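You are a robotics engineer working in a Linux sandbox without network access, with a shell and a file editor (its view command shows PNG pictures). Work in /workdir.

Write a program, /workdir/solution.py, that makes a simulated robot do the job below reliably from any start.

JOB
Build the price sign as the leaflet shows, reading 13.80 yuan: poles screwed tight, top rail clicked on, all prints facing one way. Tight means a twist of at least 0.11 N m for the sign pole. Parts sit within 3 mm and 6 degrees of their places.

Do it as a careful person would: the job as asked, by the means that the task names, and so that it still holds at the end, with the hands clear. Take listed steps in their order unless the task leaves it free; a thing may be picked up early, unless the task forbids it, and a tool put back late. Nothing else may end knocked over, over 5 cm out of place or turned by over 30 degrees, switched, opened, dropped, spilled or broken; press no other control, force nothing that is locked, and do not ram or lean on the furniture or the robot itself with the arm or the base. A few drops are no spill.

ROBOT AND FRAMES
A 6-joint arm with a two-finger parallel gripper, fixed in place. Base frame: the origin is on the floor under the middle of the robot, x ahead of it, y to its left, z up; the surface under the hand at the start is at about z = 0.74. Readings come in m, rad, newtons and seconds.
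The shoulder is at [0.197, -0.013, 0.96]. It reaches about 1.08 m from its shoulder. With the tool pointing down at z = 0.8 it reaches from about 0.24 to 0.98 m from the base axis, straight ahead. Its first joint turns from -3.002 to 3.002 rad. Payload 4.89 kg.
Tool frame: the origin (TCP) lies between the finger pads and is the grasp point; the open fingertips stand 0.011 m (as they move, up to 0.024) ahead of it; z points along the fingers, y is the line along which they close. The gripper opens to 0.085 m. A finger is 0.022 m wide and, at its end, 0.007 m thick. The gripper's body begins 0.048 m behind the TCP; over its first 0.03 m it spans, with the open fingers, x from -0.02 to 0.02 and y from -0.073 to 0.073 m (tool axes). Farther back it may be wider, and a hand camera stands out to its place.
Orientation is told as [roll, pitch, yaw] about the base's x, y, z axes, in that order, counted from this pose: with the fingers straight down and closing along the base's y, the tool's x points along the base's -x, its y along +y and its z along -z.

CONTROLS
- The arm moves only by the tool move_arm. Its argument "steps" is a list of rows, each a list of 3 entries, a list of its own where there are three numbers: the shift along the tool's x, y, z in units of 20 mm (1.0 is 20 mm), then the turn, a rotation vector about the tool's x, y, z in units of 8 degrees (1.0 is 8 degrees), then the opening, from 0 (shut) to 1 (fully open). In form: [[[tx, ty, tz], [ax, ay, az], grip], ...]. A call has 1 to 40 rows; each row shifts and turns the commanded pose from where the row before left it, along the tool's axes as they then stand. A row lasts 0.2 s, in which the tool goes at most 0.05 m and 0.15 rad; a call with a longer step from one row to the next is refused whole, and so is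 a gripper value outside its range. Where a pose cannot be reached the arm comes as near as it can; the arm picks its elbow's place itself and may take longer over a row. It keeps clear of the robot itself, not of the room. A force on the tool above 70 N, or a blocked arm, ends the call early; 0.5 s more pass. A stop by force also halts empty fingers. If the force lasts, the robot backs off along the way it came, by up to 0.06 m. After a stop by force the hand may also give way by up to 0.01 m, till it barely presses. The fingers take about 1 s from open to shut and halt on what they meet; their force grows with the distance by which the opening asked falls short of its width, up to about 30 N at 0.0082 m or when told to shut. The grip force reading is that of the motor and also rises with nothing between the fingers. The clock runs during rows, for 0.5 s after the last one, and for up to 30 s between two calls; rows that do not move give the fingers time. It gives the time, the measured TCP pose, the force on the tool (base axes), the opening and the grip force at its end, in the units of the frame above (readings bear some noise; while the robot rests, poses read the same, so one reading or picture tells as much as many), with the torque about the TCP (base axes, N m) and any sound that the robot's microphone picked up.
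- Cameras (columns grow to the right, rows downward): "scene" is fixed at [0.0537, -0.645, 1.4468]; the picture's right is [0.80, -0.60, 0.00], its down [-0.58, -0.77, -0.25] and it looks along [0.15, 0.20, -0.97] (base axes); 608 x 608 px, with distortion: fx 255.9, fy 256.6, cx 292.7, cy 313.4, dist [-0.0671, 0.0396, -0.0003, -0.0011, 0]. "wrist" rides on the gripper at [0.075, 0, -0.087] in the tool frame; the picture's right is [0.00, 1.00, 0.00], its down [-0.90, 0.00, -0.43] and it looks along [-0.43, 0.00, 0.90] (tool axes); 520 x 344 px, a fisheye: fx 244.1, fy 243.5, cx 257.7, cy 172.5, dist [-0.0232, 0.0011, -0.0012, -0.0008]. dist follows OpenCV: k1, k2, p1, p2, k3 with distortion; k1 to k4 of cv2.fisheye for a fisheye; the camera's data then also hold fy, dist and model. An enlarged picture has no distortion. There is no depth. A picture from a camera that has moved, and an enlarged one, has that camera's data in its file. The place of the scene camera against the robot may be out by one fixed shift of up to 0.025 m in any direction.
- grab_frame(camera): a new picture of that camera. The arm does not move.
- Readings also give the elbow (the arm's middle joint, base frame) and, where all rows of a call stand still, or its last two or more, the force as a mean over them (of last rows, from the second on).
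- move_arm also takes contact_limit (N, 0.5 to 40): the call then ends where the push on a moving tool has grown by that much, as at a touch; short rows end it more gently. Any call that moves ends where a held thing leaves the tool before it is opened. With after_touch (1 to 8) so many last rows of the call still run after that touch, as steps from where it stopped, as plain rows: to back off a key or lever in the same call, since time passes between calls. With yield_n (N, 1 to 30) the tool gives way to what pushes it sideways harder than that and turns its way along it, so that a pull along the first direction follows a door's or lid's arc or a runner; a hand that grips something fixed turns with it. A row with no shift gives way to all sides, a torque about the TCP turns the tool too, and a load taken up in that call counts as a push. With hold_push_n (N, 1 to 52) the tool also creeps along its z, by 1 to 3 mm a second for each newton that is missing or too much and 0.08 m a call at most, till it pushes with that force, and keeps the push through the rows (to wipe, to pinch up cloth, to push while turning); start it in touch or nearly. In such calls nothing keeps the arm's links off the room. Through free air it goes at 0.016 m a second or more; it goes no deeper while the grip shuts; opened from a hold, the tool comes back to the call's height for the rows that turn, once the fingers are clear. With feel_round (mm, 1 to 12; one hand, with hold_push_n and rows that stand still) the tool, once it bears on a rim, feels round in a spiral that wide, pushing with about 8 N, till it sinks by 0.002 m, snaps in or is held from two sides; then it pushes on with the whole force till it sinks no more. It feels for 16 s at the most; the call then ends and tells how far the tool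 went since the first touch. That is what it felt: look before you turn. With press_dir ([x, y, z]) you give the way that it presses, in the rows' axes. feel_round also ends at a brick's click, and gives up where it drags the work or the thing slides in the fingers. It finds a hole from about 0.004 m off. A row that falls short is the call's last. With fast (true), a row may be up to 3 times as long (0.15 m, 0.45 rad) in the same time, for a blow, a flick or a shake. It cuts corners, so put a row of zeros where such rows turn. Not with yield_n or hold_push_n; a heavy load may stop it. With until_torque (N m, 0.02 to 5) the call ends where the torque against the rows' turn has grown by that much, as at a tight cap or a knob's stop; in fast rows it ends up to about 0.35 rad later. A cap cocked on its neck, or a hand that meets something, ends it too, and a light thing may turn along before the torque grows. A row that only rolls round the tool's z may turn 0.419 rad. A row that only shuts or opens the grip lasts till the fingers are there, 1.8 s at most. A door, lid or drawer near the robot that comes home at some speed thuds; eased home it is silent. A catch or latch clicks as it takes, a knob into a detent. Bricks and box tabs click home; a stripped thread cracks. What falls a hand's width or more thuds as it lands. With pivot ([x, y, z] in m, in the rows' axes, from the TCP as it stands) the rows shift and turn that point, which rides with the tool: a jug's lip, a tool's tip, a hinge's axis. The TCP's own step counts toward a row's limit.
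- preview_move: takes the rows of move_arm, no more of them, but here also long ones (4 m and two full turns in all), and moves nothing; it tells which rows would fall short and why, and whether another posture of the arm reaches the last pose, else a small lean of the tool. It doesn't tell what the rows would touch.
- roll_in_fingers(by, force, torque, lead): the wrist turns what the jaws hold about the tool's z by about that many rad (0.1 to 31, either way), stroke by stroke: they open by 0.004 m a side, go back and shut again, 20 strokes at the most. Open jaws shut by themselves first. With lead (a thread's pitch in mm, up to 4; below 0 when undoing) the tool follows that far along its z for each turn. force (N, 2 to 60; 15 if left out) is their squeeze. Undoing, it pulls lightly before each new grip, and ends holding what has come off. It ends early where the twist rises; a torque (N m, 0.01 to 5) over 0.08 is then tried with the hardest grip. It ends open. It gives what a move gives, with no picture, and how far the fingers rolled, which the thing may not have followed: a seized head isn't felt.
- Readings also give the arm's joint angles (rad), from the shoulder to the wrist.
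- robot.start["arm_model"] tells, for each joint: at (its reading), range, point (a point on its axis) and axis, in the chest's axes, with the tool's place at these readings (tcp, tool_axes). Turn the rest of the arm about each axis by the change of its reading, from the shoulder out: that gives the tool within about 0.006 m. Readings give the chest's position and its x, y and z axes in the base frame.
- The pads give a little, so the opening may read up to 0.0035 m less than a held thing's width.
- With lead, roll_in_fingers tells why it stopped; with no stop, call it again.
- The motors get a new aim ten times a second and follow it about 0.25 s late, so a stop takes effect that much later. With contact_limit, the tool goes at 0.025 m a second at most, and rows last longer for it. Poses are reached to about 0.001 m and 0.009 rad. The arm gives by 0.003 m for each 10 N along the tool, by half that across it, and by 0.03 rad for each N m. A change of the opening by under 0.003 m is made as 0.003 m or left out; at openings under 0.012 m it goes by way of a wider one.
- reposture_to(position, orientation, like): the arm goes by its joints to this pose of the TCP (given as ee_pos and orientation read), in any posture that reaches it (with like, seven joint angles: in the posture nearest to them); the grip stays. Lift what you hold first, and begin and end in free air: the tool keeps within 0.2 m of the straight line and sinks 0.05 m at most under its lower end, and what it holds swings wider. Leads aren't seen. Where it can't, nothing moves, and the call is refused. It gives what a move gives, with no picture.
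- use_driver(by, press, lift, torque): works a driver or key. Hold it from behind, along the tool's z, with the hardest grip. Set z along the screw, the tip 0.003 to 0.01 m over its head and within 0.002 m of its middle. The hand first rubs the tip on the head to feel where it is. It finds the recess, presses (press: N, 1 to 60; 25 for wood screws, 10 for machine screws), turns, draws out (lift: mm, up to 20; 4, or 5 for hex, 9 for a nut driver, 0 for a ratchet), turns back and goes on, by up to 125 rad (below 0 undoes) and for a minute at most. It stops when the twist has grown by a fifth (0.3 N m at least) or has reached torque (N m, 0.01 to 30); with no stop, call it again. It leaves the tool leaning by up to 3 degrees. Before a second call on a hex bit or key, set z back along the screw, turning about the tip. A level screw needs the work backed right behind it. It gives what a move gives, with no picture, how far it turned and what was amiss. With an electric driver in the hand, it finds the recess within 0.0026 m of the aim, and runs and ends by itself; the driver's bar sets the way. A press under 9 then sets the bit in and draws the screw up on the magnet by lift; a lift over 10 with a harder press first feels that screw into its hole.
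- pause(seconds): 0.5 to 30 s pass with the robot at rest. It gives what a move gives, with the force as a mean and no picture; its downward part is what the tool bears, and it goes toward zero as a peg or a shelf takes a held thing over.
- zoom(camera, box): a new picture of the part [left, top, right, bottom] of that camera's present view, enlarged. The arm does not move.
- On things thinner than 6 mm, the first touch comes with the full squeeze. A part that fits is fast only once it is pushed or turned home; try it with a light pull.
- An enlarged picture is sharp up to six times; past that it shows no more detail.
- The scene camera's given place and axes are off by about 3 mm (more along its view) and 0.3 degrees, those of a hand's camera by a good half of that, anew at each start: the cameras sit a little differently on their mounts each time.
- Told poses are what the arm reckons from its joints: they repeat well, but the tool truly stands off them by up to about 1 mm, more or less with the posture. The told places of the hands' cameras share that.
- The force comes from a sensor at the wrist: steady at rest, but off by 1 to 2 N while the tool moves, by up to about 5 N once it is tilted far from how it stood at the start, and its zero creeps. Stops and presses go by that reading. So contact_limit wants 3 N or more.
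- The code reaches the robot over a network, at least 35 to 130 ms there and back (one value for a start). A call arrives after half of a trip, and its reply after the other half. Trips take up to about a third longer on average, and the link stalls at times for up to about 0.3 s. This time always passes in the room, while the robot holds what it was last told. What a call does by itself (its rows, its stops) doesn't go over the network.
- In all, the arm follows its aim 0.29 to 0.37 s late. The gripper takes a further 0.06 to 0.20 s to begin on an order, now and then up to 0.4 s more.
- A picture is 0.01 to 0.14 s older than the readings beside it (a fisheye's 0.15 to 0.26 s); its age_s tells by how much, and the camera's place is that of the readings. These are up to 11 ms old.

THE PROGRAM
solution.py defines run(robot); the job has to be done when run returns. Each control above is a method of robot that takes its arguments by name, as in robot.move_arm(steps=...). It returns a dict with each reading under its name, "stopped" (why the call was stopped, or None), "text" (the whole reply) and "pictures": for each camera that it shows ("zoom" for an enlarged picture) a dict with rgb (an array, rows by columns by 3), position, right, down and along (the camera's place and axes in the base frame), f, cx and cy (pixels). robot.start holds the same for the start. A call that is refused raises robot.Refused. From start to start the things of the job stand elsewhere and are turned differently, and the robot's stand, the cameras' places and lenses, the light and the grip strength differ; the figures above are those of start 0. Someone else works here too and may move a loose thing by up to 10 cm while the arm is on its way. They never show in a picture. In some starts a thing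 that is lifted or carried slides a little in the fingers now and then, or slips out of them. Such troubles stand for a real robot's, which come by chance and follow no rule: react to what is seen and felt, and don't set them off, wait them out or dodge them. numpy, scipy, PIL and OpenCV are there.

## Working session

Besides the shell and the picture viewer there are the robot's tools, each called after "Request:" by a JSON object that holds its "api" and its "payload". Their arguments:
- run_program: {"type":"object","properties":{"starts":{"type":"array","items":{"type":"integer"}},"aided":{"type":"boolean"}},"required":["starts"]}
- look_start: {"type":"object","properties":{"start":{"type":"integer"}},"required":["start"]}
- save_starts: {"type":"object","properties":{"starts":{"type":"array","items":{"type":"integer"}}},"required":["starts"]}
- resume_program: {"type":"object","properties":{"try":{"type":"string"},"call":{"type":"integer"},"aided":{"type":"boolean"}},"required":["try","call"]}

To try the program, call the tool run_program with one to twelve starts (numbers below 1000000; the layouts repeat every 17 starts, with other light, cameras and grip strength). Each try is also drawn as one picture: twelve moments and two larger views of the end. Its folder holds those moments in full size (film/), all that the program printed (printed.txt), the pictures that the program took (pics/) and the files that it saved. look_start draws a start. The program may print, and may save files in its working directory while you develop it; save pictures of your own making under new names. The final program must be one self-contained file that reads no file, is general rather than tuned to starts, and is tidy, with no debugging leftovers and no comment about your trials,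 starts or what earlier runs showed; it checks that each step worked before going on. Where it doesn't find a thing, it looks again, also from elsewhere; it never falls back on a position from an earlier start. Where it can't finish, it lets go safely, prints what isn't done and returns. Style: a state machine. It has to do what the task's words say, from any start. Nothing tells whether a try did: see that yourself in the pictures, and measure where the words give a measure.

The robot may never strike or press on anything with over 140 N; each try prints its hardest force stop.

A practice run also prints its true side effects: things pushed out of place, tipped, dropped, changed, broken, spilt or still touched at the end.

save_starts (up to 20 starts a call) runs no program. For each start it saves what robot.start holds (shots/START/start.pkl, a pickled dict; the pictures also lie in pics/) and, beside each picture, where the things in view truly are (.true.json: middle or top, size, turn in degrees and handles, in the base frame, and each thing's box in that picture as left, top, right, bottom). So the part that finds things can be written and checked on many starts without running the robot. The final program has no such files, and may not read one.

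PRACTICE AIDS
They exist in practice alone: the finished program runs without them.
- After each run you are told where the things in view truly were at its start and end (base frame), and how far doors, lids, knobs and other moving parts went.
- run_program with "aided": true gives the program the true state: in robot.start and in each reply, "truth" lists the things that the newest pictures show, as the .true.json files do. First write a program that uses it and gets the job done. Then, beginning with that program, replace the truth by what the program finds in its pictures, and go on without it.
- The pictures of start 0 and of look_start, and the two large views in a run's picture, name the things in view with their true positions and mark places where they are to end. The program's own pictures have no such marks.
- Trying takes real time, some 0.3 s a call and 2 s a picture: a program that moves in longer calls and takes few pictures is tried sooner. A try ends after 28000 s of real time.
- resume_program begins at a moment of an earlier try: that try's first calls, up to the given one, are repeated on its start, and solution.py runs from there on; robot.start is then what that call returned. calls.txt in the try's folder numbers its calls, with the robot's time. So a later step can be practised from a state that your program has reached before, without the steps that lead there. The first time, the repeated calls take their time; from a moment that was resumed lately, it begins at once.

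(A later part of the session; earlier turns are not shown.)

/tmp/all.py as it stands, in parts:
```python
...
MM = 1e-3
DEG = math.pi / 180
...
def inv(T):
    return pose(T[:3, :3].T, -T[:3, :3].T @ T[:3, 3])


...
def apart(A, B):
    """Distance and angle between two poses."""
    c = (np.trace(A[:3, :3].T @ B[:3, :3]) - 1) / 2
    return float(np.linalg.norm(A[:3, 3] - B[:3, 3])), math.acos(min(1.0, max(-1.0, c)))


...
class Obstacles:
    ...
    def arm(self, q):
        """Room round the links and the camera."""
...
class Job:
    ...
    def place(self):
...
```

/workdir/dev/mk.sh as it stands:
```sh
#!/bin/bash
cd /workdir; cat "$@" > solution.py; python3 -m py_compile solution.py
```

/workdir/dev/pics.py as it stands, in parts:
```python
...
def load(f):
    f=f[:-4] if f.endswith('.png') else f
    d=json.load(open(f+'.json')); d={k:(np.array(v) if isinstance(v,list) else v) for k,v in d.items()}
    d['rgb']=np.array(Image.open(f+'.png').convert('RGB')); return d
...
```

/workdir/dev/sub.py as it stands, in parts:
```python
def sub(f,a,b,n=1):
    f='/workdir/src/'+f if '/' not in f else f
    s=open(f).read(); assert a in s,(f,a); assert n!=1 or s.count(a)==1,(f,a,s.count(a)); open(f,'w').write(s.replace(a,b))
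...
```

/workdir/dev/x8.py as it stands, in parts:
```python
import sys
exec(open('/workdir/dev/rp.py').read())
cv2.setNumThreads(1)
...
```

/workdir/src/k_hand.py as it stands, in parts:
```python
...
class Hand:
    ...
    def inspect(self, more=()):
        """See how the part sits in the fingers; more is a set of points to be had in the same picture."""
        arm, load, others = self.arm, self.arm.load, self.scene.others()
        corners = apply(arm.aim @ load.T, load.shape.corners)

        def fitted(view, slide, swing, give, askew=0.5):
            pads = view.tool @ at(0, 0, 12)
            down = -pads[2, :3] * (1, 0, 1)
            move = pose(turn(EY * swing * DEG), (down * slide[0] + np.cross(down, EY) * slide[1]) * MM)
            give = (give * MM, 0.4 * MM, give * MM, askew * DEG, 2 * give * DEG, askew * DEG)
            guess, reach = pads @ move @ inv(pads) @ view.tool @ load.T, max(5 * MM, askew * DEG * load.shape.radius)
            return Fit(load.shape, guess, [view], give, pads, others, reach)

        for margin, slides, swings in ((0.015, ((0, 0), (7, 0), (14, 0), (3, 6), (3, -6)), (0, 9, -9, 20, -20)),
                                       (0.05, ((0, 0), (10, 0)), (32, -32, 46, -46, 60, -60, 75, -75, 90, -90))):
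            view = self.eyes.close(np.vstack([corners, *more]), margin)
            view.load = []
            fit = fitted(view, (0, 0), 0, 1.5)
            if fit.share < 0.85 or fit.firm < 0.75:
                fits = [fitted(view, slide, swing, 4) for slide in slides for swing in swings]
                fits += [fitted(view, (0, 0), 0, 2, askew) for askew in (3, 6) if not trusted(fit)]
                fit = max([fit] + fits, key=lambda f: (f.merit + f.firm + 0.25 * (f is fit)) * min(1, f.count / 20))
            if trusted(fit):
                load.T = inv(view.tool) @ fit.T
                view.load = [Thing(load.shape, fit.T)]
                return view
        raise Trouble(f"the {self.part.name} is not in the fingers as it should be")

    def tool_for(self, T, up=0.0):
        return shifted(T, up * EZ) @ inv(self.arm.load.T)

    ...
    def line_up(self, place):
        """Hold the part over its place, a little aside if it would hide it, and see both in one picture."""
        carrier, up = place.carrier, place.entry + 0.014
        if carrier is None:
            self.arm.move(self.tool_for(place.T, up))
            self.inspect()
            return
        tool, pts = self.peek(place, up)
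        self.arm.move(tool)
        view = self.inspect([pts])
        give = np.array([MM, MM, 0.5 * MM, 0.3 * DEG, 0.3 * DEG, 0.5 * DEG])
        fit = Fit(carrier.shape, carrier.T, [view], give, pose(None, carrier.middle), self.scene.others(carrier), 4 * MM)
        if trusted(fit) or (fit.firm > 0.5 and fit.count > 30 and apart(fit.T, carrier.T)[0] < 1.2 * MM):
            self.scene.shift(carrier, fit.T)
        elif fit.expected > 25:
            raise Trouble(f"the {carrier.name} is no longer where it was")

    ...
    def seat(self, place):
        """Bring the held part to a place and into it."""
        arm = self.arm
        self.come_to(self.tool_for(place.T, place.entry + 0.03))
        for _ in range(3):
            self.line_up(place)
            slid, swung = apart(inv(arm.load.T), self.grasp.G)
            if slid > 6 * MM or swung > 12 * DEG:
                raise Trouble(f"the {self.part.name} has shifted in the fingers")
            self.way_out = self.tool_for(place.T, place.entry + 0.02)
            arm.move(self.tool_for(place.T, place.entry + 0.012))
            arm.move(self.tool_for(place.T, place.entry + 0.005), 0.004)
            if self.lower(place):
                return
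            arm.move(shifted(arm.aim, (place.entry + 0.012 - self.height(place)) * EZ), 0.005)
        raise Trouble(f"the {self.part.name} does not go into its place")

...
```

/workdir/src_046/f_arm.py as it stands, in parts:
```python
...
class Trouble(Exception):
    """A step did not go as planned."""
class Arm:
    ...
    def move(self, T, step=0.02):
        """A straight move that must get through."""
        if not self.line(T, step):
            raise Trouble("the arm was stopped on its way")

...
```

```bash
cd /workdir && python - <<'EOF'
import sys; sys.path.insert(0,'/workdir/dev')
from sub import *
sub('k_hand.py','''(0.015, ((0, 0), (7, 0), (14, 0), (3, 6), (3, -6)), (0, 9, -9, 20, -20))''','''(0.015, ((0, 0), (7, 0), (14, 0), (22, 0), (3, 6), (3, -6)), (0, 9, -9, 20, -20))''')
sub('k_hand.py','''    def tool_for(self, T, up=0.0):''','''    def check_hold(self, more=()):
        """Inspect the held part, and make sure that it still sits as the plan assumes."""
        view = self.inspect(more)
        slid, swung = apart(inv(self.arm.load.T), self.grasp.G)
        if slid > 6 * MM or swung > 12 * DEG:
            raise Trouble(f"the {self.part.name} has shifted in the fingers")
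        return view

    def tool_for(self, T, up=0.0):''')
sub('k_hand.py','''            self.arm.move(self.tool_for(place.T, up))
            self.inspect()
            return
''','''            self.arm.move(self.tool_for(place.T, up))
            return
''')
sub('k_hand.py','''        view = self.inspect([pts])''','''        view = self.check_hold([pts])''')
sub('k_hand.py','''        for _ in range(3):
            self.line_up(place)
            slid, swung = apart(inv(arm.load.T), self.grasp.G)
            if slid > 6 * MM or swung > 12 * DEG:
                raise Trouble(f"the {self.part.name} has shifted in the fingers")
''','''        self.check_hold()
        for _ in range(3):
            self.line_up(place)
''')
EOF
sed -n '/def line_up/,/def drag/p' src/k_hand.py; cat src/f_arm.py; cat src/j_grasps.py
```

```text
    def line_up(self, place):
        """Hold the part over its place, a little aside if it would hide it, and see both in one picture."""
        carrier, up = place.carrier, place.entry + 0.014
        if carrier is None:
            self.arm.move(self.tool_for(place.T, up))
            return
        tool, pts = self.peek(place, up)
        self.arm.move(tool)
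        view = self.check_hold([pts])
        give = np.array([MM, MM, 0.5 * MM, 0.3 * DEG, 0.3 * DEG, 0.5 * DEG])
        fit = Fit(carrier.shape, carrier.T, [view], give, pose(None, carrier.middle), self.scene.others(carrier), 4 * MM)
        if trusted(fit) or (fit.firm > 0.5 and fit.count > 30 and apart(fit.T, carrier.T)[0] < 1.2 * MM):
            self.scene.shift(carrier, fit.T)
        elif fit.expected > 25:
            raise Trouble(f"the {carrier.name} is no longer where it was")

    def height(self, place):
        return float((self.arm.pose @ self.arm.load.T)[2, 3] - place.T[2, 3])

    def lower(self, place):
        """Let the held part down; where it stays on a rim, press, then feel round. True once it stands on the bottom.

        The card is seen edge on in the fingers, so its height is less sure than that of the other parts.
        """
        arm = self.arm
        for way in ({}, {"feel_round": 3}, None):
            touched = not arm.line(shifted(arm.aim, -(self.height(place) + place.rest) * EZ), 0.002, contact_limit=4)
            down = self.height(place) < place.rest + 2.5 * MM * (way is None and self.part.shape is CARD)
            if down or place.carrier is None or way is None:
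                return place.carrier is None or touched and down
            arm.press(8, **way)

    def seat(self, place):
        """Bring the held part to a place and into it."""
        arm = self.arm
        self.come_to(self.tool_for(place.T, place.entry + 0.03))
        self.check_hold()
        for _ in range(3):
            self.line_up(place)
            self.way_out = self.tool_for(place.T, place.entry + 0.02)
            arm.move(self.tool_for(place.T, place.entry + 0.012))
            arm.move(self.tool_for(place.T, place.entry + 0.005), 0.004)
            if self.lower(place):
                return
            arm.move(shifted(arm.aim, (place.entry + 0.012 - self.height(place)) * EZ), 0.005)
        raise Trouble(f"the {self.part.name} does not go into its place")

    def drag(self, part, hold, way):


# ---------------------------------------------------------------- the arm

class Trouble(Exception):
    """A step did not go as planned."""


class Arm:
    """The robot's moves, given as tool poses in the base frame. load is the held thing, posed in tool axes."""

    WIDEST = 0.085

    def __init__(self, robot):
        self.robot = robot
        self.kin = Kinematics(robot.start)
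        self.reading = robot.start
        self.aim = self.pose
        self.opening = min(self.WIDEST, self.gap)
        self.settled, self.clicked = True, False
        self.load = None

    @property
    def pose(self):
        R = Rotation.from_euler("xyz", self.reading["orientation"]).as_matrix() @ DOWN
        return pose(R, self.reading["ee_pos"])

    @property
    def joints(self):
        q = self.kin.joints(self.aim)
        return np.array(self.reading["joint angles"])[[0, 1, 3, 4, 5, 6]] if q is None else q

    @property
    def gap(self):
        return self.reading["finger_gap"]

    @property
    def force(self):
        return np.array(self.reading["ft_force"])

    def _heed(self, reading):
        self.reading, self.settled = reading, False
        self.clicked |= re.search("heard:.*(snap|click)", reading["text"]) is not None
        if "left the tool" in (reading["stopped"] or ""):
            self.aim = self.pose
            raise Trouble("the part slipped out of the fingers")

    def _rows(self, path):
        steps = [inv(A) @ B for A, B in zip([self.aim] + path, path)]
        return [[(step[:3, 3] / 0.02).tolist(), (turn_vector(step[:3, :3]) / (8 * DEG)).tolist(),
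                 self.opening / self.WIDEST] for step in steps]

    def blocked(self, postures):
        """For each leg of a way through postures, whether the robot itself is in the way: (anywhere, at its end)."""
        qs, n = [self.joints] + list(postures), min(20, 39 // len(postures))
        path = [self.kin.tool(a + (b - a) * (i + 1) / n) for a, b in zip(qs, qs[1:]) for i in range(n)]
        try:
            text = self.robot.preview_move(steps=self._rows(path))["text"]
        except self.robot.Refused:
            return [(True, False)] * len(postures)
        short = [int(row) - 1 for row in re.findall(r"\d+", text.split("(")[0])]
        return [(any(row // n == leg for row in short), (leg + 1) * n - 1 in short) for leg in range(len(postures))]

    def follow(self, path, **options):
        """Go through the poses, one row each. False if the arm was stopped or fell short."""
        for first in range(0, len(path), 40):
            piece = path[first:first + 40]
            rows, self.aim = self._rows(piece), piece[-1]
            self._heed(self.robot.move_arm(steps=rows, **options))
            if self.reading["stopped"] or "out of reach" in self.reading["text"] or apart(self.aim, self.pose)[0] > 0.012:
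                self.aim = self.pose
                return False
        return True

    def line(self, T, step=0.02, **options):
        A, (d, a) = self.aim, apart(self.aim, T)
        n = int(max(d / step, a / 0.1)) + 1
        if self.follow([between(A, T, (i + 1) / n) for i in range(n)], **options):
            return True
        if "on the row's line" in self.reading["text"]:
            self.aim = between(A, T, (self.pose - A)[:3, 3] @ (T - A)[:3, 3] / d ** 2)
        return False

    def move(self, T, step=0.02):
        """A straight move that must get through."""
        if not self.line(T, step):
            raise Trouble("the arm was stopped on its way")

    def travel(self, postures):
        """Go through postures, turning the joints evenly and easing in and out."""
        qs = [self.joints] + list(postures)
        fine = [qs[0]] + [a + (b - a) * i / 30 for a, b in zip(qs, qs[1:]) for i in range(1, 31)]
        tools = [self.kin.tool(q) for q in fine]
        steps = [apart(A, B) for A, B in zip(tools, tools[1:])]
        speed = 1.0 if self.load is None else 0.7
        length = np.cumsum([0] + [max(d / 0.042, a / 0.13) / speed + 1e-9 for d, a in steps])
        n = int(length[-1]) + 4
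        pace = np.minimum(1, np.minimum(np.arange(1, n + 1), np.arange(n, 0, -1)) / 3)
        marks = np.cumsum(pace) / pace.sum() * length[-1]
        path = np.column_stack([np.interp(marks, length, column) for column in np.array(fine).T])
        if not self.follow([self.kin.tool(q) for q in path]):
            raise Trouble("the arm was stopped on its way")

    def grip(self, opening):
        self.opening = float(np.clip(opening, 0, self.WIDEST))
        self.follow([self.aim] * 2)

    def press(self, force, way=(0, 0, 0), **options):
        """Push straight down with a force, sliding along a way if one is given, and ease off again."""
        down, rows = (-self.aim[2, :3]).tolist(), 5 + int(np.linalg.norm(way) / 0.0025)
        path = [shifted(self.aim, np.multiply(way, s)) for s in np.linspace(0, 1, rows)]
        self.follow(path, hold_push_n=force, press_dir=down, **options)
        self.follow([self.aim] * 5, hold_push_n=2, press_dir=down)
        self.aim = self.pose

    def screw(self, torque):
        """Screw in what stands between the fingers. True once the twist has risen to the torque."""
        self._heed(self.robot.roll_in_fingers(by=25, force=15, torque=torque, lead=1.25))
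        self.aim, self.opening = self.pose, self.gap
        return "rose to the torque" in self.reading["text"]

    def unscrew(self):
        self._heed(self.robot.roll_in_fingers(by=-5, force=30, torque=0.5, lead=-1.25))
        self.aim, self.opening = self.pose, self.gap

    def settle(self):
        if not self.settled:
            self._heed(self.robot.pause(seconds=0.5))
            self.settled = True


# ---------------------------------------------------------------- where to take hold

class Grasp:
    """A way to hold a shape: the TCP's pose in the shape's axes. Rough grasps only serve to move it elsewhere."""

    def __init__(self, G, width, cost, rough):
        self.G, self.width, self.cost, self.rough = G, width, cost, rough


def grasp_fan(tip, closing, ahead, width, tilts, cost=0.0, rough=False):
    """Grasps with the fingertips at a point (mm), the fingers leaning from ahead about the closing line."""
    for tilt, side in itertools.product(tilts, (1, -1)):
        z = turn(closing * tilt * DEG) @ ahead
        G = pose(axes(z, side * closing), np.multiply(tip, MM) - z * finger_tip(width * MM))
        yield Grasp(G, width * MM, cost + 0.02 * abs(tilt - tilts[0]), rough)


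def camera_low(grasps, dip, cost=0.0):
    """The grasps, preferring those at which the camera's side dips enough for it to see the part's lower end."""
    return (Grasp(g.G, g.width, cost + 6 * abs(g.G[2, 0] + dip), g.rough) for g in grasps)


def edge_grasps(point, closing, thickness, width):
    """Rough grasps by the edges of a plate that lies on either face, the fingers just clear of the table."""
    for up, tilt, side in itertools.product((EY, -EY), (30, -30, 42, -42, 0), (1, -1)):
        z = turn(closing * tilt * DEG) @ -up
        tip = point + up * (6.5 - thickness / 2) + 5.25 * z - 5.75 * np.sign(tilt) * np.cross(z, closing)
        yield Grasp(pose(axes(z, side * closing), tip * MM - z * finger_tip(width * MM)), width * MM, 3, True)


@functools.lru_cache(maxsize=None)
def grasps_of(shape):
    leans, slants = (0, 15, -15, 30, -30, 45, -45), (45, 35, 55, 25, 65)
    fans = []
    if shape is POLE:
        fans += [grasp_fan((0, 0, 38), EY, -EZ, 21.6, (0,))]
        fans += [grasp_fan((-3, 0, z), EY, -EZ, 21.6, (50, 60, 40, 70, 30), 1 + abs(z - 42) / 10)
                 for z in (42, 32, 52, 62)]
        fans += [grasp_fan((-5, 0, z), EY, EX * -1, 21.6, (0, 20, -20, 40, -40), 3 + abs(z - 36) / 30, True)
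                 for z in (36, 24, 48, 12, 60, 4, 68)]
        fans += [grasp_fan(5 * level(a * DEG) + 35 * EZ, EZ, -level(a * DEG), 70, (0,), 6, True) for a in (0, 35, -35)]
    elif shape is FRAME:
        fans += [grasp_fan((-5.1, 6.55, 30), EY, -EZ, 4.1, leans)]
        fans += [grasp_fan((x, 0.6, 30), EY, -EZ, 16, leans, abs(x) / 25) for x in (20.5, -25.6)]
        fans += [grasp_fan((x, 0.6, 30), EY, -EZ, 16, leans, 3, True) for x in (-66.6, 66.6)]
        for x in (-115, 115):
            fans += [grasp_fan((x, 0, 50), EY, -EZ, 15.8, leans + (60, -60), 5, True)]
            fans += [grasp_fan((x, -2 * s, 67), EX, -EZ, 13.9, np.multiply(slants, -s), 6, True) for s in (-1, 1)]
        fans += [grasp_fan((20.5, 7 * s, 27.8), EZ, s * EY, 55.6, leans[:5], 4, True) for s in (-1, 1)]
    elif shape is CLOSED_FRAME:
        fans += [grasp_fan((0, 0, 87.6), EY, -EZ, 12.2, (0,))]
    elif shape is TILE:
        fans += [grasp_fan((0, 0, 43), EY, -EZ, 8, leans[:3]), grasp_fan((0, 0, 46), EY, -EZ, 8, leans)]
        fans += [grasp_fan((0, 0, 34), EY, -EZ, 8, (45, -45, 60, -60), 3, True)]
        fans += [edge_grasps((0, 0, z), EX, 8, 36) for z in (36, 22)] + [edge_grasps((0, 0, 29), EZ, 8, 58)]
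    elif shape is RAIL:
        fans += [grasp_fan((0, 0, 12), EY, -EZ, 12.2, (0,))]
        fans += [grasp_fan((x, 0, 3), EY, -EZ, 22, leans, 2 + abs(x) / 40, True) for x in (0, -50, 50, -100)]
        fans += [grasp_fan((92, -3 * s, 22), EX, -EZ, 18, np.multiply(slants, -s), 3, True) for s in (-1, 1)]
        fans += [grasp_fan((x, 6 * s, 11.9), EZ, s * EY, 23.8, leans[:5], 2 + abs(x) / 40, True)
                 for x in (0, -50, 45, -90) for s in (-1, 1)]
    elif shape is CARD:
        fans += [camera_low(grasp_fan((0, 0, 36), EY, -EZ, 4, leans), 0.26)]
        fans += [camera_low(grasp_fan((x, 0, 36), EY, -EZ, 4, np.multiply(slants, np.sign(x))), 0.55, 3) for x in (-45, 45)]
        fans += [edge_grasps((x, 0, 30), EZ, 4, 60) for x in (-40, 0, 40)]
    elif shape is STAR:
        fans += [camera_low(grasp_fan((0, 0, 52), EY, -EZ, 4, leans), 0.55)]
        fans += [edge_grasps((0, 0, 57.8), turn(EY * a * DEG) @ EX, 5.4, 58) for a in (0, 30, -30)]

    def clears_the_part(grasp):
        pts = apply(inv(grasp.G), shape.skin)
        blocks = hand_shape(round(grasp.width / MM) + 6).blocks
        return all(box_distance(pts + back * EZ, *blocks) > 0.5 * MM and
                   box_distance(pts + back * EZ, *HAND_CAMERA) > 4 * MM for back in (0, 0.01, 0.025))

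    return [g for g in itertools.chain(*fans) if clears_the_part(g)]


def twins(shape, T):
    """The poses at which a shape stands exactly as it does at T."""
    if shape is POLE and abs(T[2, 2]) < 0.7:
        lying = pose(axes(T[:3, 2], np.cross(T[:3, 2], EZ)), T[:3, 3])
        return [lying @ flat(0, 0, 0, roll * DEG) for roll in (0, 15, -15, 30, -30)]
    count = {POLE: 16, BASE: 2}.get(shape, 1)
    return [T @ flat(0, 0, 0, k * 2 * math.pi / count) for k in range(count)]


class Hold:
    """A grasp at one pose of the part, with the opening that has room there and what speaks against it."""

    BACK = 0.045

    def __init__(self, obstacles, grasp, T, lift):
        self.grasp, self.T, self.cost = grasp, T, None
        tool = T @ grasp.G
        before = shifted(tool, -self.BACK * tool[:3, 2])
        q = obstacles.posture(tool)
        if q is None or tool[2, 2] > -0.25:
            return
        ways = obstacles.straight(before, tool), obstacles.straight(tool, shifted(tool, lift * EZ))
        if None in ways:
            return
        links = min(obstacles.arm(q) for q in (ways[0][0], q, ways[1][-1]))
        if links < 6 * MM or obstacles.hand(tool, grasp.width) < 0.4 * MM:
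            return
        for play in (9, 5, 2.5):
            self.opening = min(Arm.WIDEST, grasp.width + 2 * play * MM)
            room = min(obstacles.hand(between(tool, before, s), self.opening) for s in (0, 0.2, 0.5, 1))
            if room > (2 if play > 5 else 1) * MM:
                qs = np.array(ways[0] + ways[1])
                slack = min(qs[:, 2].min() - 0.3, (obstacles.kin.limits[5, 1] - np.abs(qs[:, 5])).min())
                self.cost = (1.5 * (1 + tool[2, 2]) + (9 - play) / 4 + rise(room, 4 * MM, 0) + rise(links, 0.025, 0)
                             + rise(slack, 0.4, 0) + 0.1 * abs(q[5]) + 0.5 * abs(q[4] - math.pi / 2))
                return


def holds(obstacles, grasps, poses, lift):
    """For each grasp that can be had at one of the poses, the best hold."""
    best = {}
    for grasp, T in itertools.product(grasps, poses):
        hold = Hold(obstacles, grasp, T, lift)
        if hold.cost is not None and (grasp not in best or hold.cost < best[grasp].cost):
            best[grasp] = hold
    return best


def rests(scene, part, obstacles, goals=()):
    """Places where a part may be set down on its way, to be gripped anew. The card may stand on end in either slot."""
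    shape, places, spots = part.shape, [], []
    slots = [(part.home, 0)] if part.home else []
    if shape is CARD:
        slots += itertools.product([part.home, *goals], (90, -90))
    for (home, roll), spin in itertools.product(slots, (0, 180)):
        T = pose(turn(EZ * spin * DEG) @ turn(EY * roll * DEG)) @ pose(p=-shape.middle)
        places.append(home.at(home.T @ shifted(T, -apply(T, shape.corners)[:, 2].min() * EZ)))
    for spot in scene.bare_spots(shape.radius + 0.06, part.middle):
        if len(spots) < 3 and all(np.linalg.norm(spot - other) > 0.12 for other in spots):
            spots.append(spot)
    rolls = {POLE: (90,), FRAME: (0, 96, -96), RAIL: (0, 90, -90), TILE: (0, 90, -90)}.get(shape, (90, -90))
    for spot, roll, k in itertools.product(spots, rolls, range(8)):
        T = pose(scene.table.T[:3, :3] @ turn(EZ * k * math.pi / 4) @ turn(EX * roll * DEG), spot) @ pose(p=-shape.middle)
        T = shifted(T, -lowest(shape, T) * EZ)
        if obstacles.blocks(T, *shape.blocks, table=False) > 0.02 and scene.table.depth(apply(T, shape.corners)).min() > 0.02:
            places.append(Place(None, T))
    return places


def next_leg(scene, part, goals, here, shunned):
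    """The hold to take here and the place and hold to go to: one of the goals, or else the best rest on the way there.

    None if no series of holds leads there.
    """
    obstacles, grasps = scene.obstacles(part), list(dict.fromkeys([*grasps_of(part.shape), *here]))

    def holds_at(place, choice):
        return holds(obstacles, choice, twins(part.shape, place.T), place.entry + 0.03)

    def best_leg(start, targets):
        legs = [(rest + g.cost + shunned[g] + (start[g].cost if start[g] else 0) + there[g].cost, start[g], place, there[g])
                for rest, place, there in targets for g in start if g in there]
        return min(legs, key=lambda leg: leg[0], default=None)

    stops = None
    targets = [(0.0, goal, holds_at(goal, [g for g in grasps if not g.rough or goal.carrier is None])) for goal in goals]
    for _ in range(3 if here else 0):
        leg = best_leg(here, targets)
        if leg is not None:
            return leg[1:]
        stops = stops or [(place, holds_at(place, grasps)) for place in rests(scene, part, obstacles, goals)]
        onward = [(best_leg(there, targets), place, there) for place, there in stops]
        targets = [(leg[0], place, there) for leg, place, there in onward if leg is not None]
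    return None


def drags(obstacles, table, part):
    """Ways to draw a part into the open with the shut fingertips on top of it, best first: the hold and the shift."""
    shape, pts, touches = part.shape, apply(part.T, part.shape.skin), []
    k, tilts = (shape.high - shape.low).argmax(), (0, 25, -25, 35, -35, 45, -45, 55, -55)
    for aside in (0, 0.3, -0.3):
        aim = part.middle + aside * (shape.high - shape.low)[k] * part.T[:3, k]
        top = pts[(pts[:, 2] - np.linalg.norm((pts - aim)[:, :2], axis=1)).argmax()]
        fans = (grasp_fan(top / MM, level(a * math.pi / 6), -EZ, 0, tilts, 6 * abs(aside)) for a in range(6))
        touches += [Grasp(inv(part.T) @ g.G, 0, g.cost, True) for g in itertools.chain(*fans)]
    here = sorted(holds(obstacles, touches, [part.T], 0.01).values(), key=lambda hold: hold.cost + hold.grasp.cost)

    def awkward(p):
        return max(0.0, abs(np.linalg.norm((p - obstacles.kin.origin)[:2]) - 0.6) - 0.15)

    def gain(way):
        path = [shifted(part.T, s * way + MM * EZ) for s in (0, 0.2, 0.4, 0.7, 1)]
        rooms = [min(obstacles.blocks(T, *shape.blocks, table=False), table.depth(apply(T, shape.corners)).min()) for T in path]
        return rooms[-1] + 0.3 * rooms[1] + 3 * min(min(rooms[1:]) - min(rooms[0], 0), 0) - 0.4 * awkward(part.middle + way)

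    for way in sorted((0.05 * level(a * math.pi / 8) for a in range(16)), key=gain, reverse=True)[:6]:
        for hold in here:
            if all(Hold(obstacles, hold.grasp, shifted(part.T, s * way), 0.01).cost is not None for s in (0.3, 0.6, 1)):
                yield hold, way
                break
```

```bash
cd /workdir && dev/mk.sh src/[a-l]_*.py dev/log.py && python -m pyflakes solution.py 2>/dev/null | head
```

```text
(no output)
```

Request:
{"api": "run_program", "payload": {"starts": [92,83,86,94,95,96,97,98,99,1000,1001,1002], "aided": true}}

```text
start 92: the program ran to its end; ended at 1701 s after 891 calls; force stops 0; side effects: none; picture: runs/048_start92/film.png
truly, at the start (base frame, m): sign base middle [0.509, 0.584, 0.752], turned 16.0 degrees; price frame middle [0.77, 0.62, 0.782], turned -2.0 degrees; yuan tile middle [0.256, 0.44, 0.781], turned -7.0 degrees; number one tile middle [0.185, 0.529, 0.781], turned -7.0 degrees; number three tile middle [0.095, 0.459, 0.781], turned -7.0 degrees; number eight tile middle [0.132, 0.535, 0.781], turned -7.0 degrees; number zero tile middle [0.203, 0.446, 0.781], turned -7.0 degrees; name card middle [0.747, 0.545, 0.782], turned -11.0 degrees; orange starburst middle [0.868, 0.484, 0.795], turned -11.0 degrees; sign pole middle [0.408, 0.347, 0.751], turned 76.0 degrees; sign pole middle [0.835, 0.665, 0.751], turned -15.0 degrees; top rail middle [0.866, 0.384, 0.751], turned 179.0 degrees; number five tile middle [0.239, 0.523, 0.781], turned -7.0 degrees; number seven tile middle [0.149, 0.453, 0.781], turned -7.0 degrees; tile holder middle [0.181, 0.489, 0.754], turned -7.0 degrees
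truly, at the end (base frame, m): sign base middle [0.508, 0.583, 0.752], turned 16.0 degrees; price frame middle [0.508, 0.583, 0.864], turned 16.0 degrees; yuan tile middle [0.424, 0.559, 0.867], turned 16.0 degrees; number one tile middle [0.464, 0.569, 0.867], turned 16.0 degrees; name card middle [0.487, 0.576, 0.939], turned 16.0 degrees; orange starburst middle [0.596, 0.608, 0.952], turned 16.0 degrees; sign pole middle [0.575, 0.602, 0.794], turned -142.0 degrees; sign pole middle [0.441, 0.564, 0.794], turned -137.0 degrees; top rail middle [0.508, 0.583, 0.913], turned 16.0 degrees
TAKE: the pole is no longer where it was
PLACE: the frame has shifted in the fingers
PLACE: the frame has shifted in the fingers
PLACE: the part slipped out of the fingers
TAKE: the part slipped out of the fingers
The sign is built.

start 83: the program ran to its end; ended at 1590 s after 834 calls; force stops 0; side effects: none; picture: runs/048_start83/film.png
truly, at the start (base frame, m): sign base middle [0.493, 0.586, 0.752], turned 77.0 degrees; price frame middle [0.777, 0.772, 0.782], turned 100.0 degrees; yuan tile middle [0.272, 0.654, 0.781], turned 32.0 degrees; number one tile middle [0.161, 0.679, 0.781], turned 32.0 degrees; number three tile middle [0.134, 0.569, 0.781], turned 32.0 degrees; number eight tile middle [0.115, 0.651, 0.781], turned 32.0 degrees; number zero tile middle [0.226, 0.625, 0.781], turned 32.0 degrees; name card middle [0.733, 0.54, 0.782], turned 3.0 degrees; orange starburst middle [0.865, 0.511, 0.795], turned 3.0 degrees; sign pole middle [0.624, 0.572, 0.751], turned 97.0 degrees; sign pole middle [0.628, 0.732, 0.751], turned 34.0 degrees; top rail middle [0.61, 0.392, 0.751], turned 166.0 degrees; number seven tile middle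 [0.18, 0.597, 0.781], turned 32.0 degrees; tile holder middle [0.182, 0.646, 0.754], turned 32.0 degrees; number five tile middle [0.207, 0.708, 0.781], turned 32.0 degrees
truly, at the end (base frame, m): sign base middle [0.493, 0.586, 0.752], turned 77.0 degrees; price frame middle [0.493, 0.586, 0.864], turned -103.0 degrees; yuan tile middle [0.512, 0.671, 0.867], turned -103.0 degrees; number one tile middle [0.503, 0.631, 0.867], turned -103.0 degrees; number three tile middle [0.494, 0.592, 0.867], turned -103.0 degrees; number eight tile middle [0.482, 0.542, 0.867], turned -103.0 degrees; number zero tile middle [0.473, 0.502, 0.867], turned -103.0 degrees; name card middle [0.5, 0.607, 0.939], turned -103.0 degrees; orange starburst middle [0.472, 0.497, 0.952], turned -103.0 degrees; sign pole middle [0.477, 0.518, 0.794], turned -110.0 degrees; sign pole middle [0.509, 0.654, 0.794], turned -110.0 degrees; top rail middle [0.493, 0.586, 0.913], turned -103.0 degrees; number five tile middle [0.207, 0.708, 0.781], turned 32.0 degrees; number seven tile middle [0.18, 0.597, 0.781], turned 32.0 degrees; tile holder middle [0.182, 0.646, 0.754], turned 32.0 degrees
PLACE: the frame has shifted in the fingers
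PLACE: the part slipped out of the fingers
PLACE: the part slipped out of the fingers
TAKE: the top rail is no longer where it was
The sign is built.

start 86: the program ran to its end; ended at 1183 s after 631 calls; force stops 0; side effects: none; picture: runs/048_start86/film.png
truly, at the start (base frame, m): sign base middle [0.421, 0.765, 0.752], turned 157.0 degrees; price frame middle [0.791, 0.723, 0.782], turned -12.0 degrees; yuan tile middle [0.233, 0.65, 0.781], turned 23.0 degrees; number one tile middle [0.127, 0.692, 0.781], turned 23.0 degrees; number three tile middle [0.084, 0.587, 0.781], turned 23.0 degrees; number eight tile middle [0.077, 0.671, 0.781], turned 23.0 degrees; number zero tile middle [0.183, 0.629, 0.781], turned 23.0 degrees; name card middle [0.64, 0.625, 0.782], turned 0.0 degrees; orange starburst middle [0.77, 0.588, 0.795], turned 0.0 degrees; sign pole middle [0.368, 0.587, 0.751], turned 120.0 degrees; sign pole middle [0.533, 0.689, 0.757], turned -27.0 degrees; top rail middle [0.623, 0.499, 0.751], turned 168.0 degrees
truly, at the end (base frame, m): sign base middle [0.421, 0.765, 0.752], turned 157.0 degrees; price frame middle [0.421, 0.765, 0.864], turned -23.0 degrees; yuan tile middle [0.341, 0.799, 0.867], turned -23.0 degrees; number one tile middle [0.379, 0.783, 0.867], turned -23.0 degrees; number three tile middle [0.417, 0.767, 0.867], turned -23.0 degrees; number eight tile middle [0.463, 0.747, 0.867], turned -23.0 degrees; number zero tile middle [0.501, 0.73, 0.867], turned -23.0 degrees; name card middle [0.401, 0.773, 0.939], turned -23.0 degrees; orange starburst middle [0.506, 0.729, 0.952], turned -23.0 degrees; sign pole middle [0.357, 0.793, 0.794], turned -124.0 degrees; sign pole middle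 [0.486, 0.738, 0.794], turned -140.0 degrees; top rail middle [0.421, 0.765, 0.913], turned -23.0 degrees; number seven tile middle [0.133, 0.608, 0.781], turned 23.0 degrees; number five tile middle [0.177, 0.713, 0.781], turned 23.0 degrees; tile holder middle [0.142, 0.656, 0.754], turned 23.0 degrees
The sign is built.

start 94: the program ran to its end; ended at 1453 s after 766 calls; force stops 0; side effects: none; picture: runs/048_start94/film.png
truly, at the start (base frame, m): sign base middle [0.588, 0.139, 0.752], turned -126.0 degrees; price frame middle [0.845, -0.136, 0.782], turned -103.0 degrees; yuan tile middle [0.684, 0.37, 0.781], turned -84.0 degrees; number one tile middle [0.755, 0.459, 0.781], turned -84.0 degrees; number three tile middle [0.667, 0.531, 0.781], turned -84.0 degrees; number eight tile middle [0.75, 0.513, 0.781], turned -84.0 degrees; number zero tile middle [0.679, 0.424, 0.781], turned -84.0 degrees; name card middle [0.568, -0.1, 0.782], turned -84.0 degrees; orange starburst middle [0.545, -0.233, 0.795], turned -84.0 degrees; sign pole middle [0.766, 0.034, 0.751], turned 130.0 degrees; top rail middle [0.722, -0.215, 0.751], turned 80.0 degrees; card holder middle [0.547, -0.142, 0.756], turned -84.0 degrees
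truly, at the end (base frame, m): sign base middle [0.588, 0.139, 0.752], turned -126.0 degrees; price frame middle [0.588, 0.139, 0.864], turned -126.0 degrees; yuan tile middle [0.638, 0.209, 0.867], turned -126.0 degrees; number one tile middle [0.614, 0.176, 0.867], turned -126.0 degrees; number three tile middle [0.59, 0.142, 0.867], turned -126.0 degrees; number eight tile middle [0.56, 0.101, 0.867], turned 54.0 degrees; number zero tile middle [0.536, 0.068, 0.867], turned -126.0 degrees; name card middle [0.601, 0.156, 0.939], turned -126.0 degrees; orange starburst middle [0.534, 0.064, 0.952], turned -126.0 degrees; sign pole middle [0.629, 0.196, 0.794], turned 12.0 degrees; sign pole middle [0.547, 0.082, 0.794], turned 118.0 degrees; top rail middle [0.588, 0.139, 0.913], turned -126.0 degrees; card holder middle [0.547, -0.142, 0.756], turned -84.0 degrees
TAKE: the part slipped out of the fingers
PLACE: the frame has shifted in the fingers
PLACE: the part slipped out of the fingers
TAKE: the part slipped out of the fingers
The sign is built.

start 95: the program ran to its end; ended at 1149 s after 574 calls; force stops 0; side effects: none; picture: runs/048_start95/film.png
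truly, at the start (base frame, m): sign base middle [0.363, 0.652, 0.752], turned -84.0 degrees; price frame middle [0.689, 0.71, 0.782], turned 1.0 degrees; yuan tile middle [0.152, 0.554, 0.781], turned -5.0 degrees; number one tile middle [0.078, 0.641, 0.781], turned -5.0 degrees; number three tile middle [-0.01, 0.568, 0.781], turned -5.0 degrees; number eight tile middle [0.024, 0.645, 0.781], turned -5.0 degrees; number zero tile middle [0.098, 0.559, 0.781], turned -5.0 degrees; name card middle [0.672, 0.548, 0.782], turned 0.0 degrees; orange starburst middle [0.802, 0.511, 0.795], turned 0.0 degrees; sign pole middle [0.764, 0.594, 0.751], turned 95.0 degrees; sign pole middle [0.795, 0.446, 0.754], turned -40.0 degrees; top rail middle [0.692, 0.641, 0.755], turned -2.0 degrees; card holder middle [0.712, 0.523, 0.756], turned 0.0 degrees
truly, at the end (base frame, m): sign base middle [0.362, 0.652, 0.752], turned -84.0 degrees; price frame middle [0.362, 0.652, 0.864], turned -84.0 degrees; yuan tile middle [0.352, 0.739, 0.867], turned -84.0 degrees; number one tile middle [0.357, 0.698, 0.867], turned -84.0 degrees; number three tile middle [0.362, 0.658, 0.867], turned -84.0 degrees; number eight tile middle [0.367, 0.607, 0.867], turned -84.0 degrees; number zero tile middle [0.372, 0.566, 0.867], turned -84.0 degrees; name card middle [0.362, 0.674, 0.939], turned -84.0 degrees; orange starburst middle [0.372, 0.561, 0.952], turned -83.0 degrees; sign pole middle [0.354, 0.721, 0.794], turned 180.0 degrees; sign pole middle [0.37, 0.582, 0.794], turned -90.0 degrees; top rail middle [0.362, 0.652, 0.913], turned -84.0 degrees; card holder middle [0.712, 0.523, 0.756], turned 0.0 degrees; leaflet middle [0.422, 0.918, 0.873], turned -13.0 degrees
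The sign is built.

start 96: the program ran to its end; ended at 1146 s after 598 calls; force stops 0; side effects: none; picture: runs/048_start96/film.png
truly, at the start (base frame, m): sign base middle [0.431, 0.58, 0.752], turned 159.0 degrees; price frame middle [0.741, 0.726, 0.782], turned 30.0 degrees; yuan tile middle [0.221, 0.447, 0.781], turned -1.0 degrees; number one tile middle [0.141, 0.528, 0.781], turned -1.0 degrees; number three tile middle [0.059, 0.449, 0.781], turned -1.0 degrees; number eight tile middle [0.087, 0.529, 0.781], turned -1.0 degrees; number zero tile middle [0.167, 0.448, 0.781], turned -1.0 degrees; name card middle [0.665, 0.469, 0.782], turned 5.0 degrees; orange starburst middle [0.798, 0.443, 0.795], turned 5.0 degrees; sign pole middle [0.886, 0.407, 0.751], turned 83.0 degrees; sign pole middle [0.413, 0.444, 0.751], turned 33.0 degrees; top rail middle [0.704, 0.582, 0.751], turned -11.0 degrees; card holder middle [0.707, 0.448, 0.756], turned 5.0 degrees
truly, at the end (base frame, m): sign base middle [0.431, 0.579, 0.752], turned 159.0 degrees; price frame middle [0.431, 0.579, 0.864], turned -21.0 degrees; yuan tile middle [0.349, 0.61, 0.867], turned -21.0 degrees; number one tile middle [0.388, 0.596, 0.867], turned -21.0 degrees; number three tile middle [0.426, 0.581, 0.867], turned -20.0 degrees; number eight tile middle [0.474, 0.563, 0.867], turned -21.0 degrees; number zero tile middle [0.512, 0.548, 0.867], turned -21.0 degrees; name card middle [0.411, 0.587, 0.939], turned -21.0 degrees; orange starburst middle [0.516, 0.547, 0.952], turned -21.0 degrees; sign pole middle [0.365, 0.604, 0.794], turned -98.0 degrees; sign pole middle [0.496, 0.554, 0.794], turned -128.0 degrees; top rail middle [0.431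, 0.579, 0.913], turned -21.0 degrees; number five tile middle [0.195, 0.528, 0.781], turned -1.0 degrees; number seven tile middle [0.113, 0.449, 0.781], turned -1.0 degrees; tile holder middle [0.14, 0.489, 0.754], turned -1.0 degrees
The sign is built.

start 97: the program ran to its end; ended at 1083 s after 550 calls; force stops 0; side effects: none; picture: runs/048_start97/film.png
truly, at the start (base frame, m): sign base middle [0.329, 0.468, 0.752], turned -15.0 degrees; price frame middle [0.801, 0.75, 0.782], turned 159.0 degrees; yuan tile middle [0.266, 0.69, 0.781], turned 9.0 degrees; number one tile middle [0.173, 0.756, 0.781], turned 9.0 degrees; number three tile middle [0.106, 0.664, 0.781], turned 9.0 degrees; number eight tile middle [0.12, 0.747, 0.781], turned 9.0 degrees; number zero tile middle [0.212, 0.681, 0.781], turned 9.0 degrees; name card middle [0.665, 0.521, 0.782], turned 3.0 degrees; orange starburst middle [0.796, 0.491, 0.795], turned 3.0 degrees; sign pole middle [0.501, 0.495, 0.751], turned 141.0 degrees; sign pole middle [0.812, 0.617, 0.751], turned 179.0 degrees; top rail middle [0.615, 0.622, 0.755], turned -20.0 degrees; number seven tile middle [0.159, 0.672, 0.781], turned 9.0 degrees; tile holder middle [0.179, 0.717, 0.754], turned 9.0 degrees; number five tile middle [0.226, 0.764, 0.781], turned 9.0 degrees; card holder middle [0.706, 0.498, 0.756], turned 3.0 degrees
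truly, at the end (base frame, m): sign base middle [0.328, 0.468, 0.752], turned -15.0 degrees; price frame middle [0.328, 0.468, 0.864], turned -16.0 degrees; yuan tile middle [0.243, 0.49, 0.867], turned -16.0 degrees; number one tile middle [0.283, 0.48, 0.867], turned -16.0 degrees; number three tile middle [0.323, 0.469, 0.867], turned -16.0 degrees; number eight tile middle [0.372, 0.455, 0.867], turned -16.0 degrees; name card middle [0.307, 0.474, 0.939], turned -16.0 degrees; orange starburst middle [0.416, 0.443, 0.952], turned -16.0 degrees; sign pole middle [0.396, 0.449, 0.794], turned -148.0 degrees; sign pole middle [0.261, 0.487, 0.794], turned -124.0 degrees; top rail middle [0.328, 0.468, 0.913], turned -16.0 degrees; leaflet middle [0.45, 0.94, 0.873], turned -1.0 degrees; card holder middle [0.706, 0.498, 0.756], turned 3.0 degrees; number five tile middle [0.226, 0.764, 0.781], turned 9.0 degrees
The sign is built.

start 98: the program ran to its end; ended at 1025 s after 522 calls; force stops 0; side effects: none; picture: runs/048_start98/film.png
truly, at the start (base frame, m): sign base middle [0.38, 0.654, 0.752], turned -34.0 degrees; price frame middle [0.648, 0.712, 0.782], turned -170.0 degrees; yuan tile middle [0.18, 0.616, 0.781], turned 3.0 degrees; number one tile middle [0.095, 0.692, 0.781], turned 3.0 degrees; number three tile middle [0.019, 0.608, 0.781], turned 3.0 degrees; number eight tile middle [0.041, 0.689, 0.781], turned 3.0 degrees; number zero tile middle [0.126, 0.613, 0.781], turned 3.0 degrees; name card middle [0.667, 0.511, 0.782], turned -8.0 degrees; orange starburst middle [0.79, 0.456, 0.795], turned -8.0 degrees; sign pole middle [0.829, 0.508, 0.763], turned 105.0 degrees; sign pole middle [0.487, 0.407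, 0.751], turned -41.0 degrees; top rail middle [0.704, 0.588, 0.755], turned -3.0 degrees; card holder middle [0.703, 0.48, 0.756], turned -8.0 degrees; number five tile middle [0.149, 0.695, 0.781], turned 3.0 degrees; number seven tile middle [0.073, 0.61, 0.781], turned 3.0 degrees
truly, at the end (base frame, m): sign base middle [0.38, 0.654, 0.752], turned -34.0 degrees; price frame middle [0.38, 0.654, 0.864], turned -34.0 degrees; yuan tile middle [0.308, 0.703, 0.867], turned -34.0 degrees; number one tile middle [0.342, 0.68, 0.867], turned -34.0 degrees; number three tile middle [0.376, 0.657, 0.867], turned -34.0 degrees; number eight tile middle [0.418, 0.628, 0.867], turned -34.0 degrees; number zero tile middle [0.452, 0.604, 0.867], turned -34.0 degrees; name card middle [0.362, 0.666, 0.939], turned -34.0 degrees; orange starburst middle [0.456, 0.602, 0.952], turned -35.0 degrees; sign pole middle [0.438, 0.614, 0.794], turned -90.0 degrees; sign pole middle [0.322, 0.694, 0.794], turned -117.0 degrees; top rail middle [0.38, 0.654, 0.913], turned -34.0 degrees; number seven tile middle [0.073, 0.61, 0.781], turned 3.0 degrees; number five tile middle [0.149, 0.695, 0.781], turned 3.0 degrees
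The sign is built.

start 99: the program ran to its end; ended at 1271 s after 695 calls; force stops 0; side effects: none; picture: runs/048_start99/film.png
truly, at the start (base frame, m): sign base middle [0.375, 0.58, 0.752], turned 83.0 degrees; price frame middle [0.604, 0.792, 0.782], turned -174.0 degrees; yuan tile middle [0.138, 0.549, 0.781], turned -17.0 degrees; number one tile middle [0.085, 0.649, 0.781], turned -17.0 degrees; number three tile middle [-0.016, 0.597, 0.781], turned -17.0 degrees; number eight tile middle [0.033, 0.665, 0.781], turned -17.0 degrees; number zero tile middle [0.087, 0.565, 0.781], turned -17.0 degrees; name card middle [0.662, 0.556, 0.782], turned 17.0 degrees; orange starburst middle [0.797, 0.558, 0.795], turned 17.0 degrees; sign pole middle [0.353, 0.723, 0.754], turned 101.0 degrees; sign pole middle [0.492, 0.516, 0.751], turned 63.0 degrees; top rail middle [0.639, 0.699, 0.751], turned -163.0 degrees; card holder middle [0.708, 0.544, 0.756], turned 17.0 degrees
truly, at the end (base frame, m): sign base middle [0.375, 0.58, 0.752], turned 82.0 degrees; price frame middle [0.375, 0.58, 0.864], turned -98.0 degrees; yuan tile middle [0.386, 0.666, 0.867], turned -98.0 degrees; number one tile middle [0.381, 0.625, 0.867], turned -98.0 degrees; number three tile middle [0.375, 0.584, 0.867], turned -98.0 degrees; number eight tile middle [0.369, 0.534, 0.867], turned -98.0 degrees; number zero tile middle [0.363, 0.493, 0.867], turned -98.0 degrees; name card middle [0.378, 0.601, 0.939], turned -98.0 degrees; orange starburst middle [0.363, 0.489, 0.952], turned -98.0 degrees; sign pole middle [0.384, 0.649, 0.794], turned 55.0 degrees; sign pole middle [0.365, 0.51, 0.794], turned -138.0 degrees; top rail middle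 [0.375, 0.58, 0.913], turned -98.0 degrees; card holder middle [0.708, 0.544, 0.756], turned 17.0 degrees
TAKE: the part slipped out of the fingers
TAKE: the top rail is no longer where it was
PLACE: the arm was stopped on its way
The sign is built.

start 1000: the program ran to its end; ended at 1437 s after 753 calls; force stops 0; side effects: none; picture: runs/048_start1000/film.png
truly, at the start (base frame, m): sign base middle [0.375, 0.58, 0.752], turned 83.0 degrees; price frame middle [0.604, 0.793, 0.782], turned -174.0 degrees; yuan tile middle [0.138, 0.549, 0.781], turned -17.0 degrees; number one tile middle [0.084, 0.649, 0.781], turned -17.0 degrees; number three tile middle [-0.017, 0.597, 0.781], turned -17.0 degrees; number eight tile middle [0.033, 0.665, 0.781], turned -17.0 degrees; number zero tile middle [0.087, 0.565, 0.781], turned -17.0 degrees; name card middle [0.662, 0.556, 0.782], turned 17.0 degrees; orange starburst middle [0.797, 0.559, 0.795], turned 17.0 degrees; sign pole middle [0.353, 0.723, 0.754], turned 102.0 degrees; sign pole middle [0.492, 0.516, 0.751], turned 63.0 degrees; top rail middle [0.639, 0.699, 0.751], turned -163.0 degrees; card holder middle [0.707, 0.544, 0.756], turned 17.0 degrees
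truly, at the end (base frame, m): sign base middle [0.374, 0.58, 0.752], turned 83.0 degrees; price frame middle [0.374, 0.58, 0.864], turned -97.0 degrees; yuan tile middle [0.385, 0.667, 0.867], turned -97.0 degrees; number one tile middle [0.38, 0.626, 0.867], turned -97.0 degrees; number three tile middle [0.375, 0.585, 0.867], turned -97.0 degrees; number eight tile middle [0.368, 0.535, 0.867], turned -97.0 degrees; number zero tile middle [0.363, 0.494, 0.867], turned -97.0 degrees; name card middle [0.377, 0.602, 0.939], turned -97.0 degrees; orange starburst middle [0.363, 0.489, 0.952], turned -97.0 degrees; sign pole middle [0.382, 0.65, 0.794], turned -102.0 degrees; sign pole middle [0.365, 0.511, 0.794], turned -141.0 degrees; top rail middle [0.374, 0.58, 0.913], turned -97.0 degrees; number seven tile middle [0.035, 0.581, 0.781], turned -17.0 degrees; number five tile middle [0.136, 0.633, 0.781], turned -17.0 degrees; tile holder middle [0.073, 0.612, 0.754], turned -17.0 degrees
PLACE: the part slipped out of the fingers
TAKE: the tile is no longer where it was
PLACE: the part slipped out of the fingers
The sign is built.

start 1001: the program ran to its end; ended at 1314 s after 637 calls; force stops 0; side effects: none; picture: runs/048_start1001/film.png
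truly, at the start (base frame, m): sign base middle [0.493, 0.586, 0.752], turned 77.0 degrees; price frame middle [0.777, 0.772, 0.782], turned 100.0 degrees; yuan tile middle [0.272, 0.654, 0.781], turned 32.0 degrees; number one tile middle [0.161, 0.679, 0.781], turned 32.0 degrees; number three tile middle [0.134, 0.569, 0.781], turned 32.0 degrees; number eight tile middle [0.115, 0.651, 0.781], turned 32.0 degrees; number zero tile middle [0.226, 0.625, 0.781], turned 32.0 degrees; name card middle [0.733, 0.54, 0.782], turned 3.0 degrees; orange starburst middle [0.865, 0.511, 0.795], turned 3.0 degrees; sign pole middle [0.624, 0.572, 0.751], turned 97.0 degrees; sign pole middle [0.628, 0.732, 0.751], turned 34.0 degrees; top rail middle [0.61, 0.392, 0.751], turned 166.0 degrees
truly, at the end (base frame, m): sign base middle [0.493, 0.586, 0.752], turned 77.0 degrees; price frame middle [0.494, 0.587, 0.864], turned -103.0 degrees; yuan tile middle [0.513, 0.671, 0.867], turned -103.0 degrees; number one tile middle [0.503, 0.631, 0.867], turned -103.0 degrees; number three tile middle [0.494, 0.592, 0.867], turned -103.0 degrees; number eight tile middle [0.483, 0.542, 0.867], turned -103.0 degrees; number zero tile middle [0.474, 0.502, 0.867], turned -103.0 degrees; name card middle [0.499, 0.608, 0.939], turned -103.0 degrees; orange starburst middle [0.473, 0.497, 0.952], turned -103.0 degrees; sign pole middle [0.509, 0.654, 0.794], turned -87.0 degrees; sign pole middle [0.477, 0.518, 0.794], turned -136.0 degrees; top rail middle [0.494, 0.587, 0.913], turned -103.0 degrees; number seven tile middle [0.18, 0.597, 0.781], turned 32.0 degrees; tile holder middle [0.182, 0.646, 0.754], turned 32.0 degrees; number five tile middle [0.207, 0.708, 0.781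], turned 32.0 degrees
The sign is built.

start 1002: the program ran to its end; ended at 1051 s after 545 calls; force stops 0; side effects: none; picture: runs/048_start1002/film.png
truly, at the start (base frame, m): sign base middle [0.501, 0.495, 0.752], turned 153.0 degrees; price frame middle [0.819, 0.296, 0.782], turned -20.0 degrees; yuan tile middle [0.288, 0.553, 0.781], turned -45.0 degrees; number one tile middle [0.287, 0.667, 0.781], turned -45.0 degrees; number three tile middle [0.173, 0.668, 0.781], turned -45.0 degrees; number eight tile middle [0.249, 0.705, 0.781], turned -45.0 degrees; number zero tile middle [0.25, 0.591, 0.781], turned -45.0 degrees; name card middle [0.573, 0.21, 0.782], turned -54.0 degrees; orange starburst middle [0.619, 0.083, 0.795], turned -54.0 degrees; sign pole middle [0.704, 0.09, 0.751], turned 179.0 degrees; sign pole middle [0.37, 0.362, 0.751], turned -154.0 degrees; top rail middle [0.662, 0.226, 0.755], turned -53.0 degrees; number five tile middle [0.325, 0.629, 0.781], turned -45.0 degrees; number seven tile middle [0.211, 0.629, 0.781], turned -45.0 degrees; tile holder middle [0.259, 0.639, 0.754], turned -45.0 degrees; leaflet middle [0.607, 0.712, 0.873], turned -38.0 degrees
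truly, at the end (base frame, m): sign base middle [0.501, 0.495, 0.752], turned 153.0 degrees; price frame middle [0.501, 0.495, 0.864], turned -27.0 degrees; yuan tile middle [0.423, 0.534, 0.867], turned -27.0 degrees; number one tile middle [0.46, 0.516, 0.867], turned -27.0 degrees; number three tile middle [0.496, 0.497, 0.867], turned -27.0 degrees; number eight tile middle [0.541, 0.474, 0.867], turned -27.0 degrees; number zero tile middle [0.579, 0.455, 0.867], turned -27.0 degrees; name card middle [0.481, 0.505, 0.939], turned -27.0 degrees; orange starburst middle [0.583, 0.454, 0.952], turned -27.0 degrees; sign pole middle [0.438, 0.526, 0.794], turned -43.0 degrees; sign pole middle [0.563, 0.464, 0.794], turned -41.0 degrees; top rail middle [0.501, 0.495, 0.913], turned -27.0 degrees; card holder middle [0.576, 0.163, 0.756], turned -54.0 degrees
The sign is built.
```

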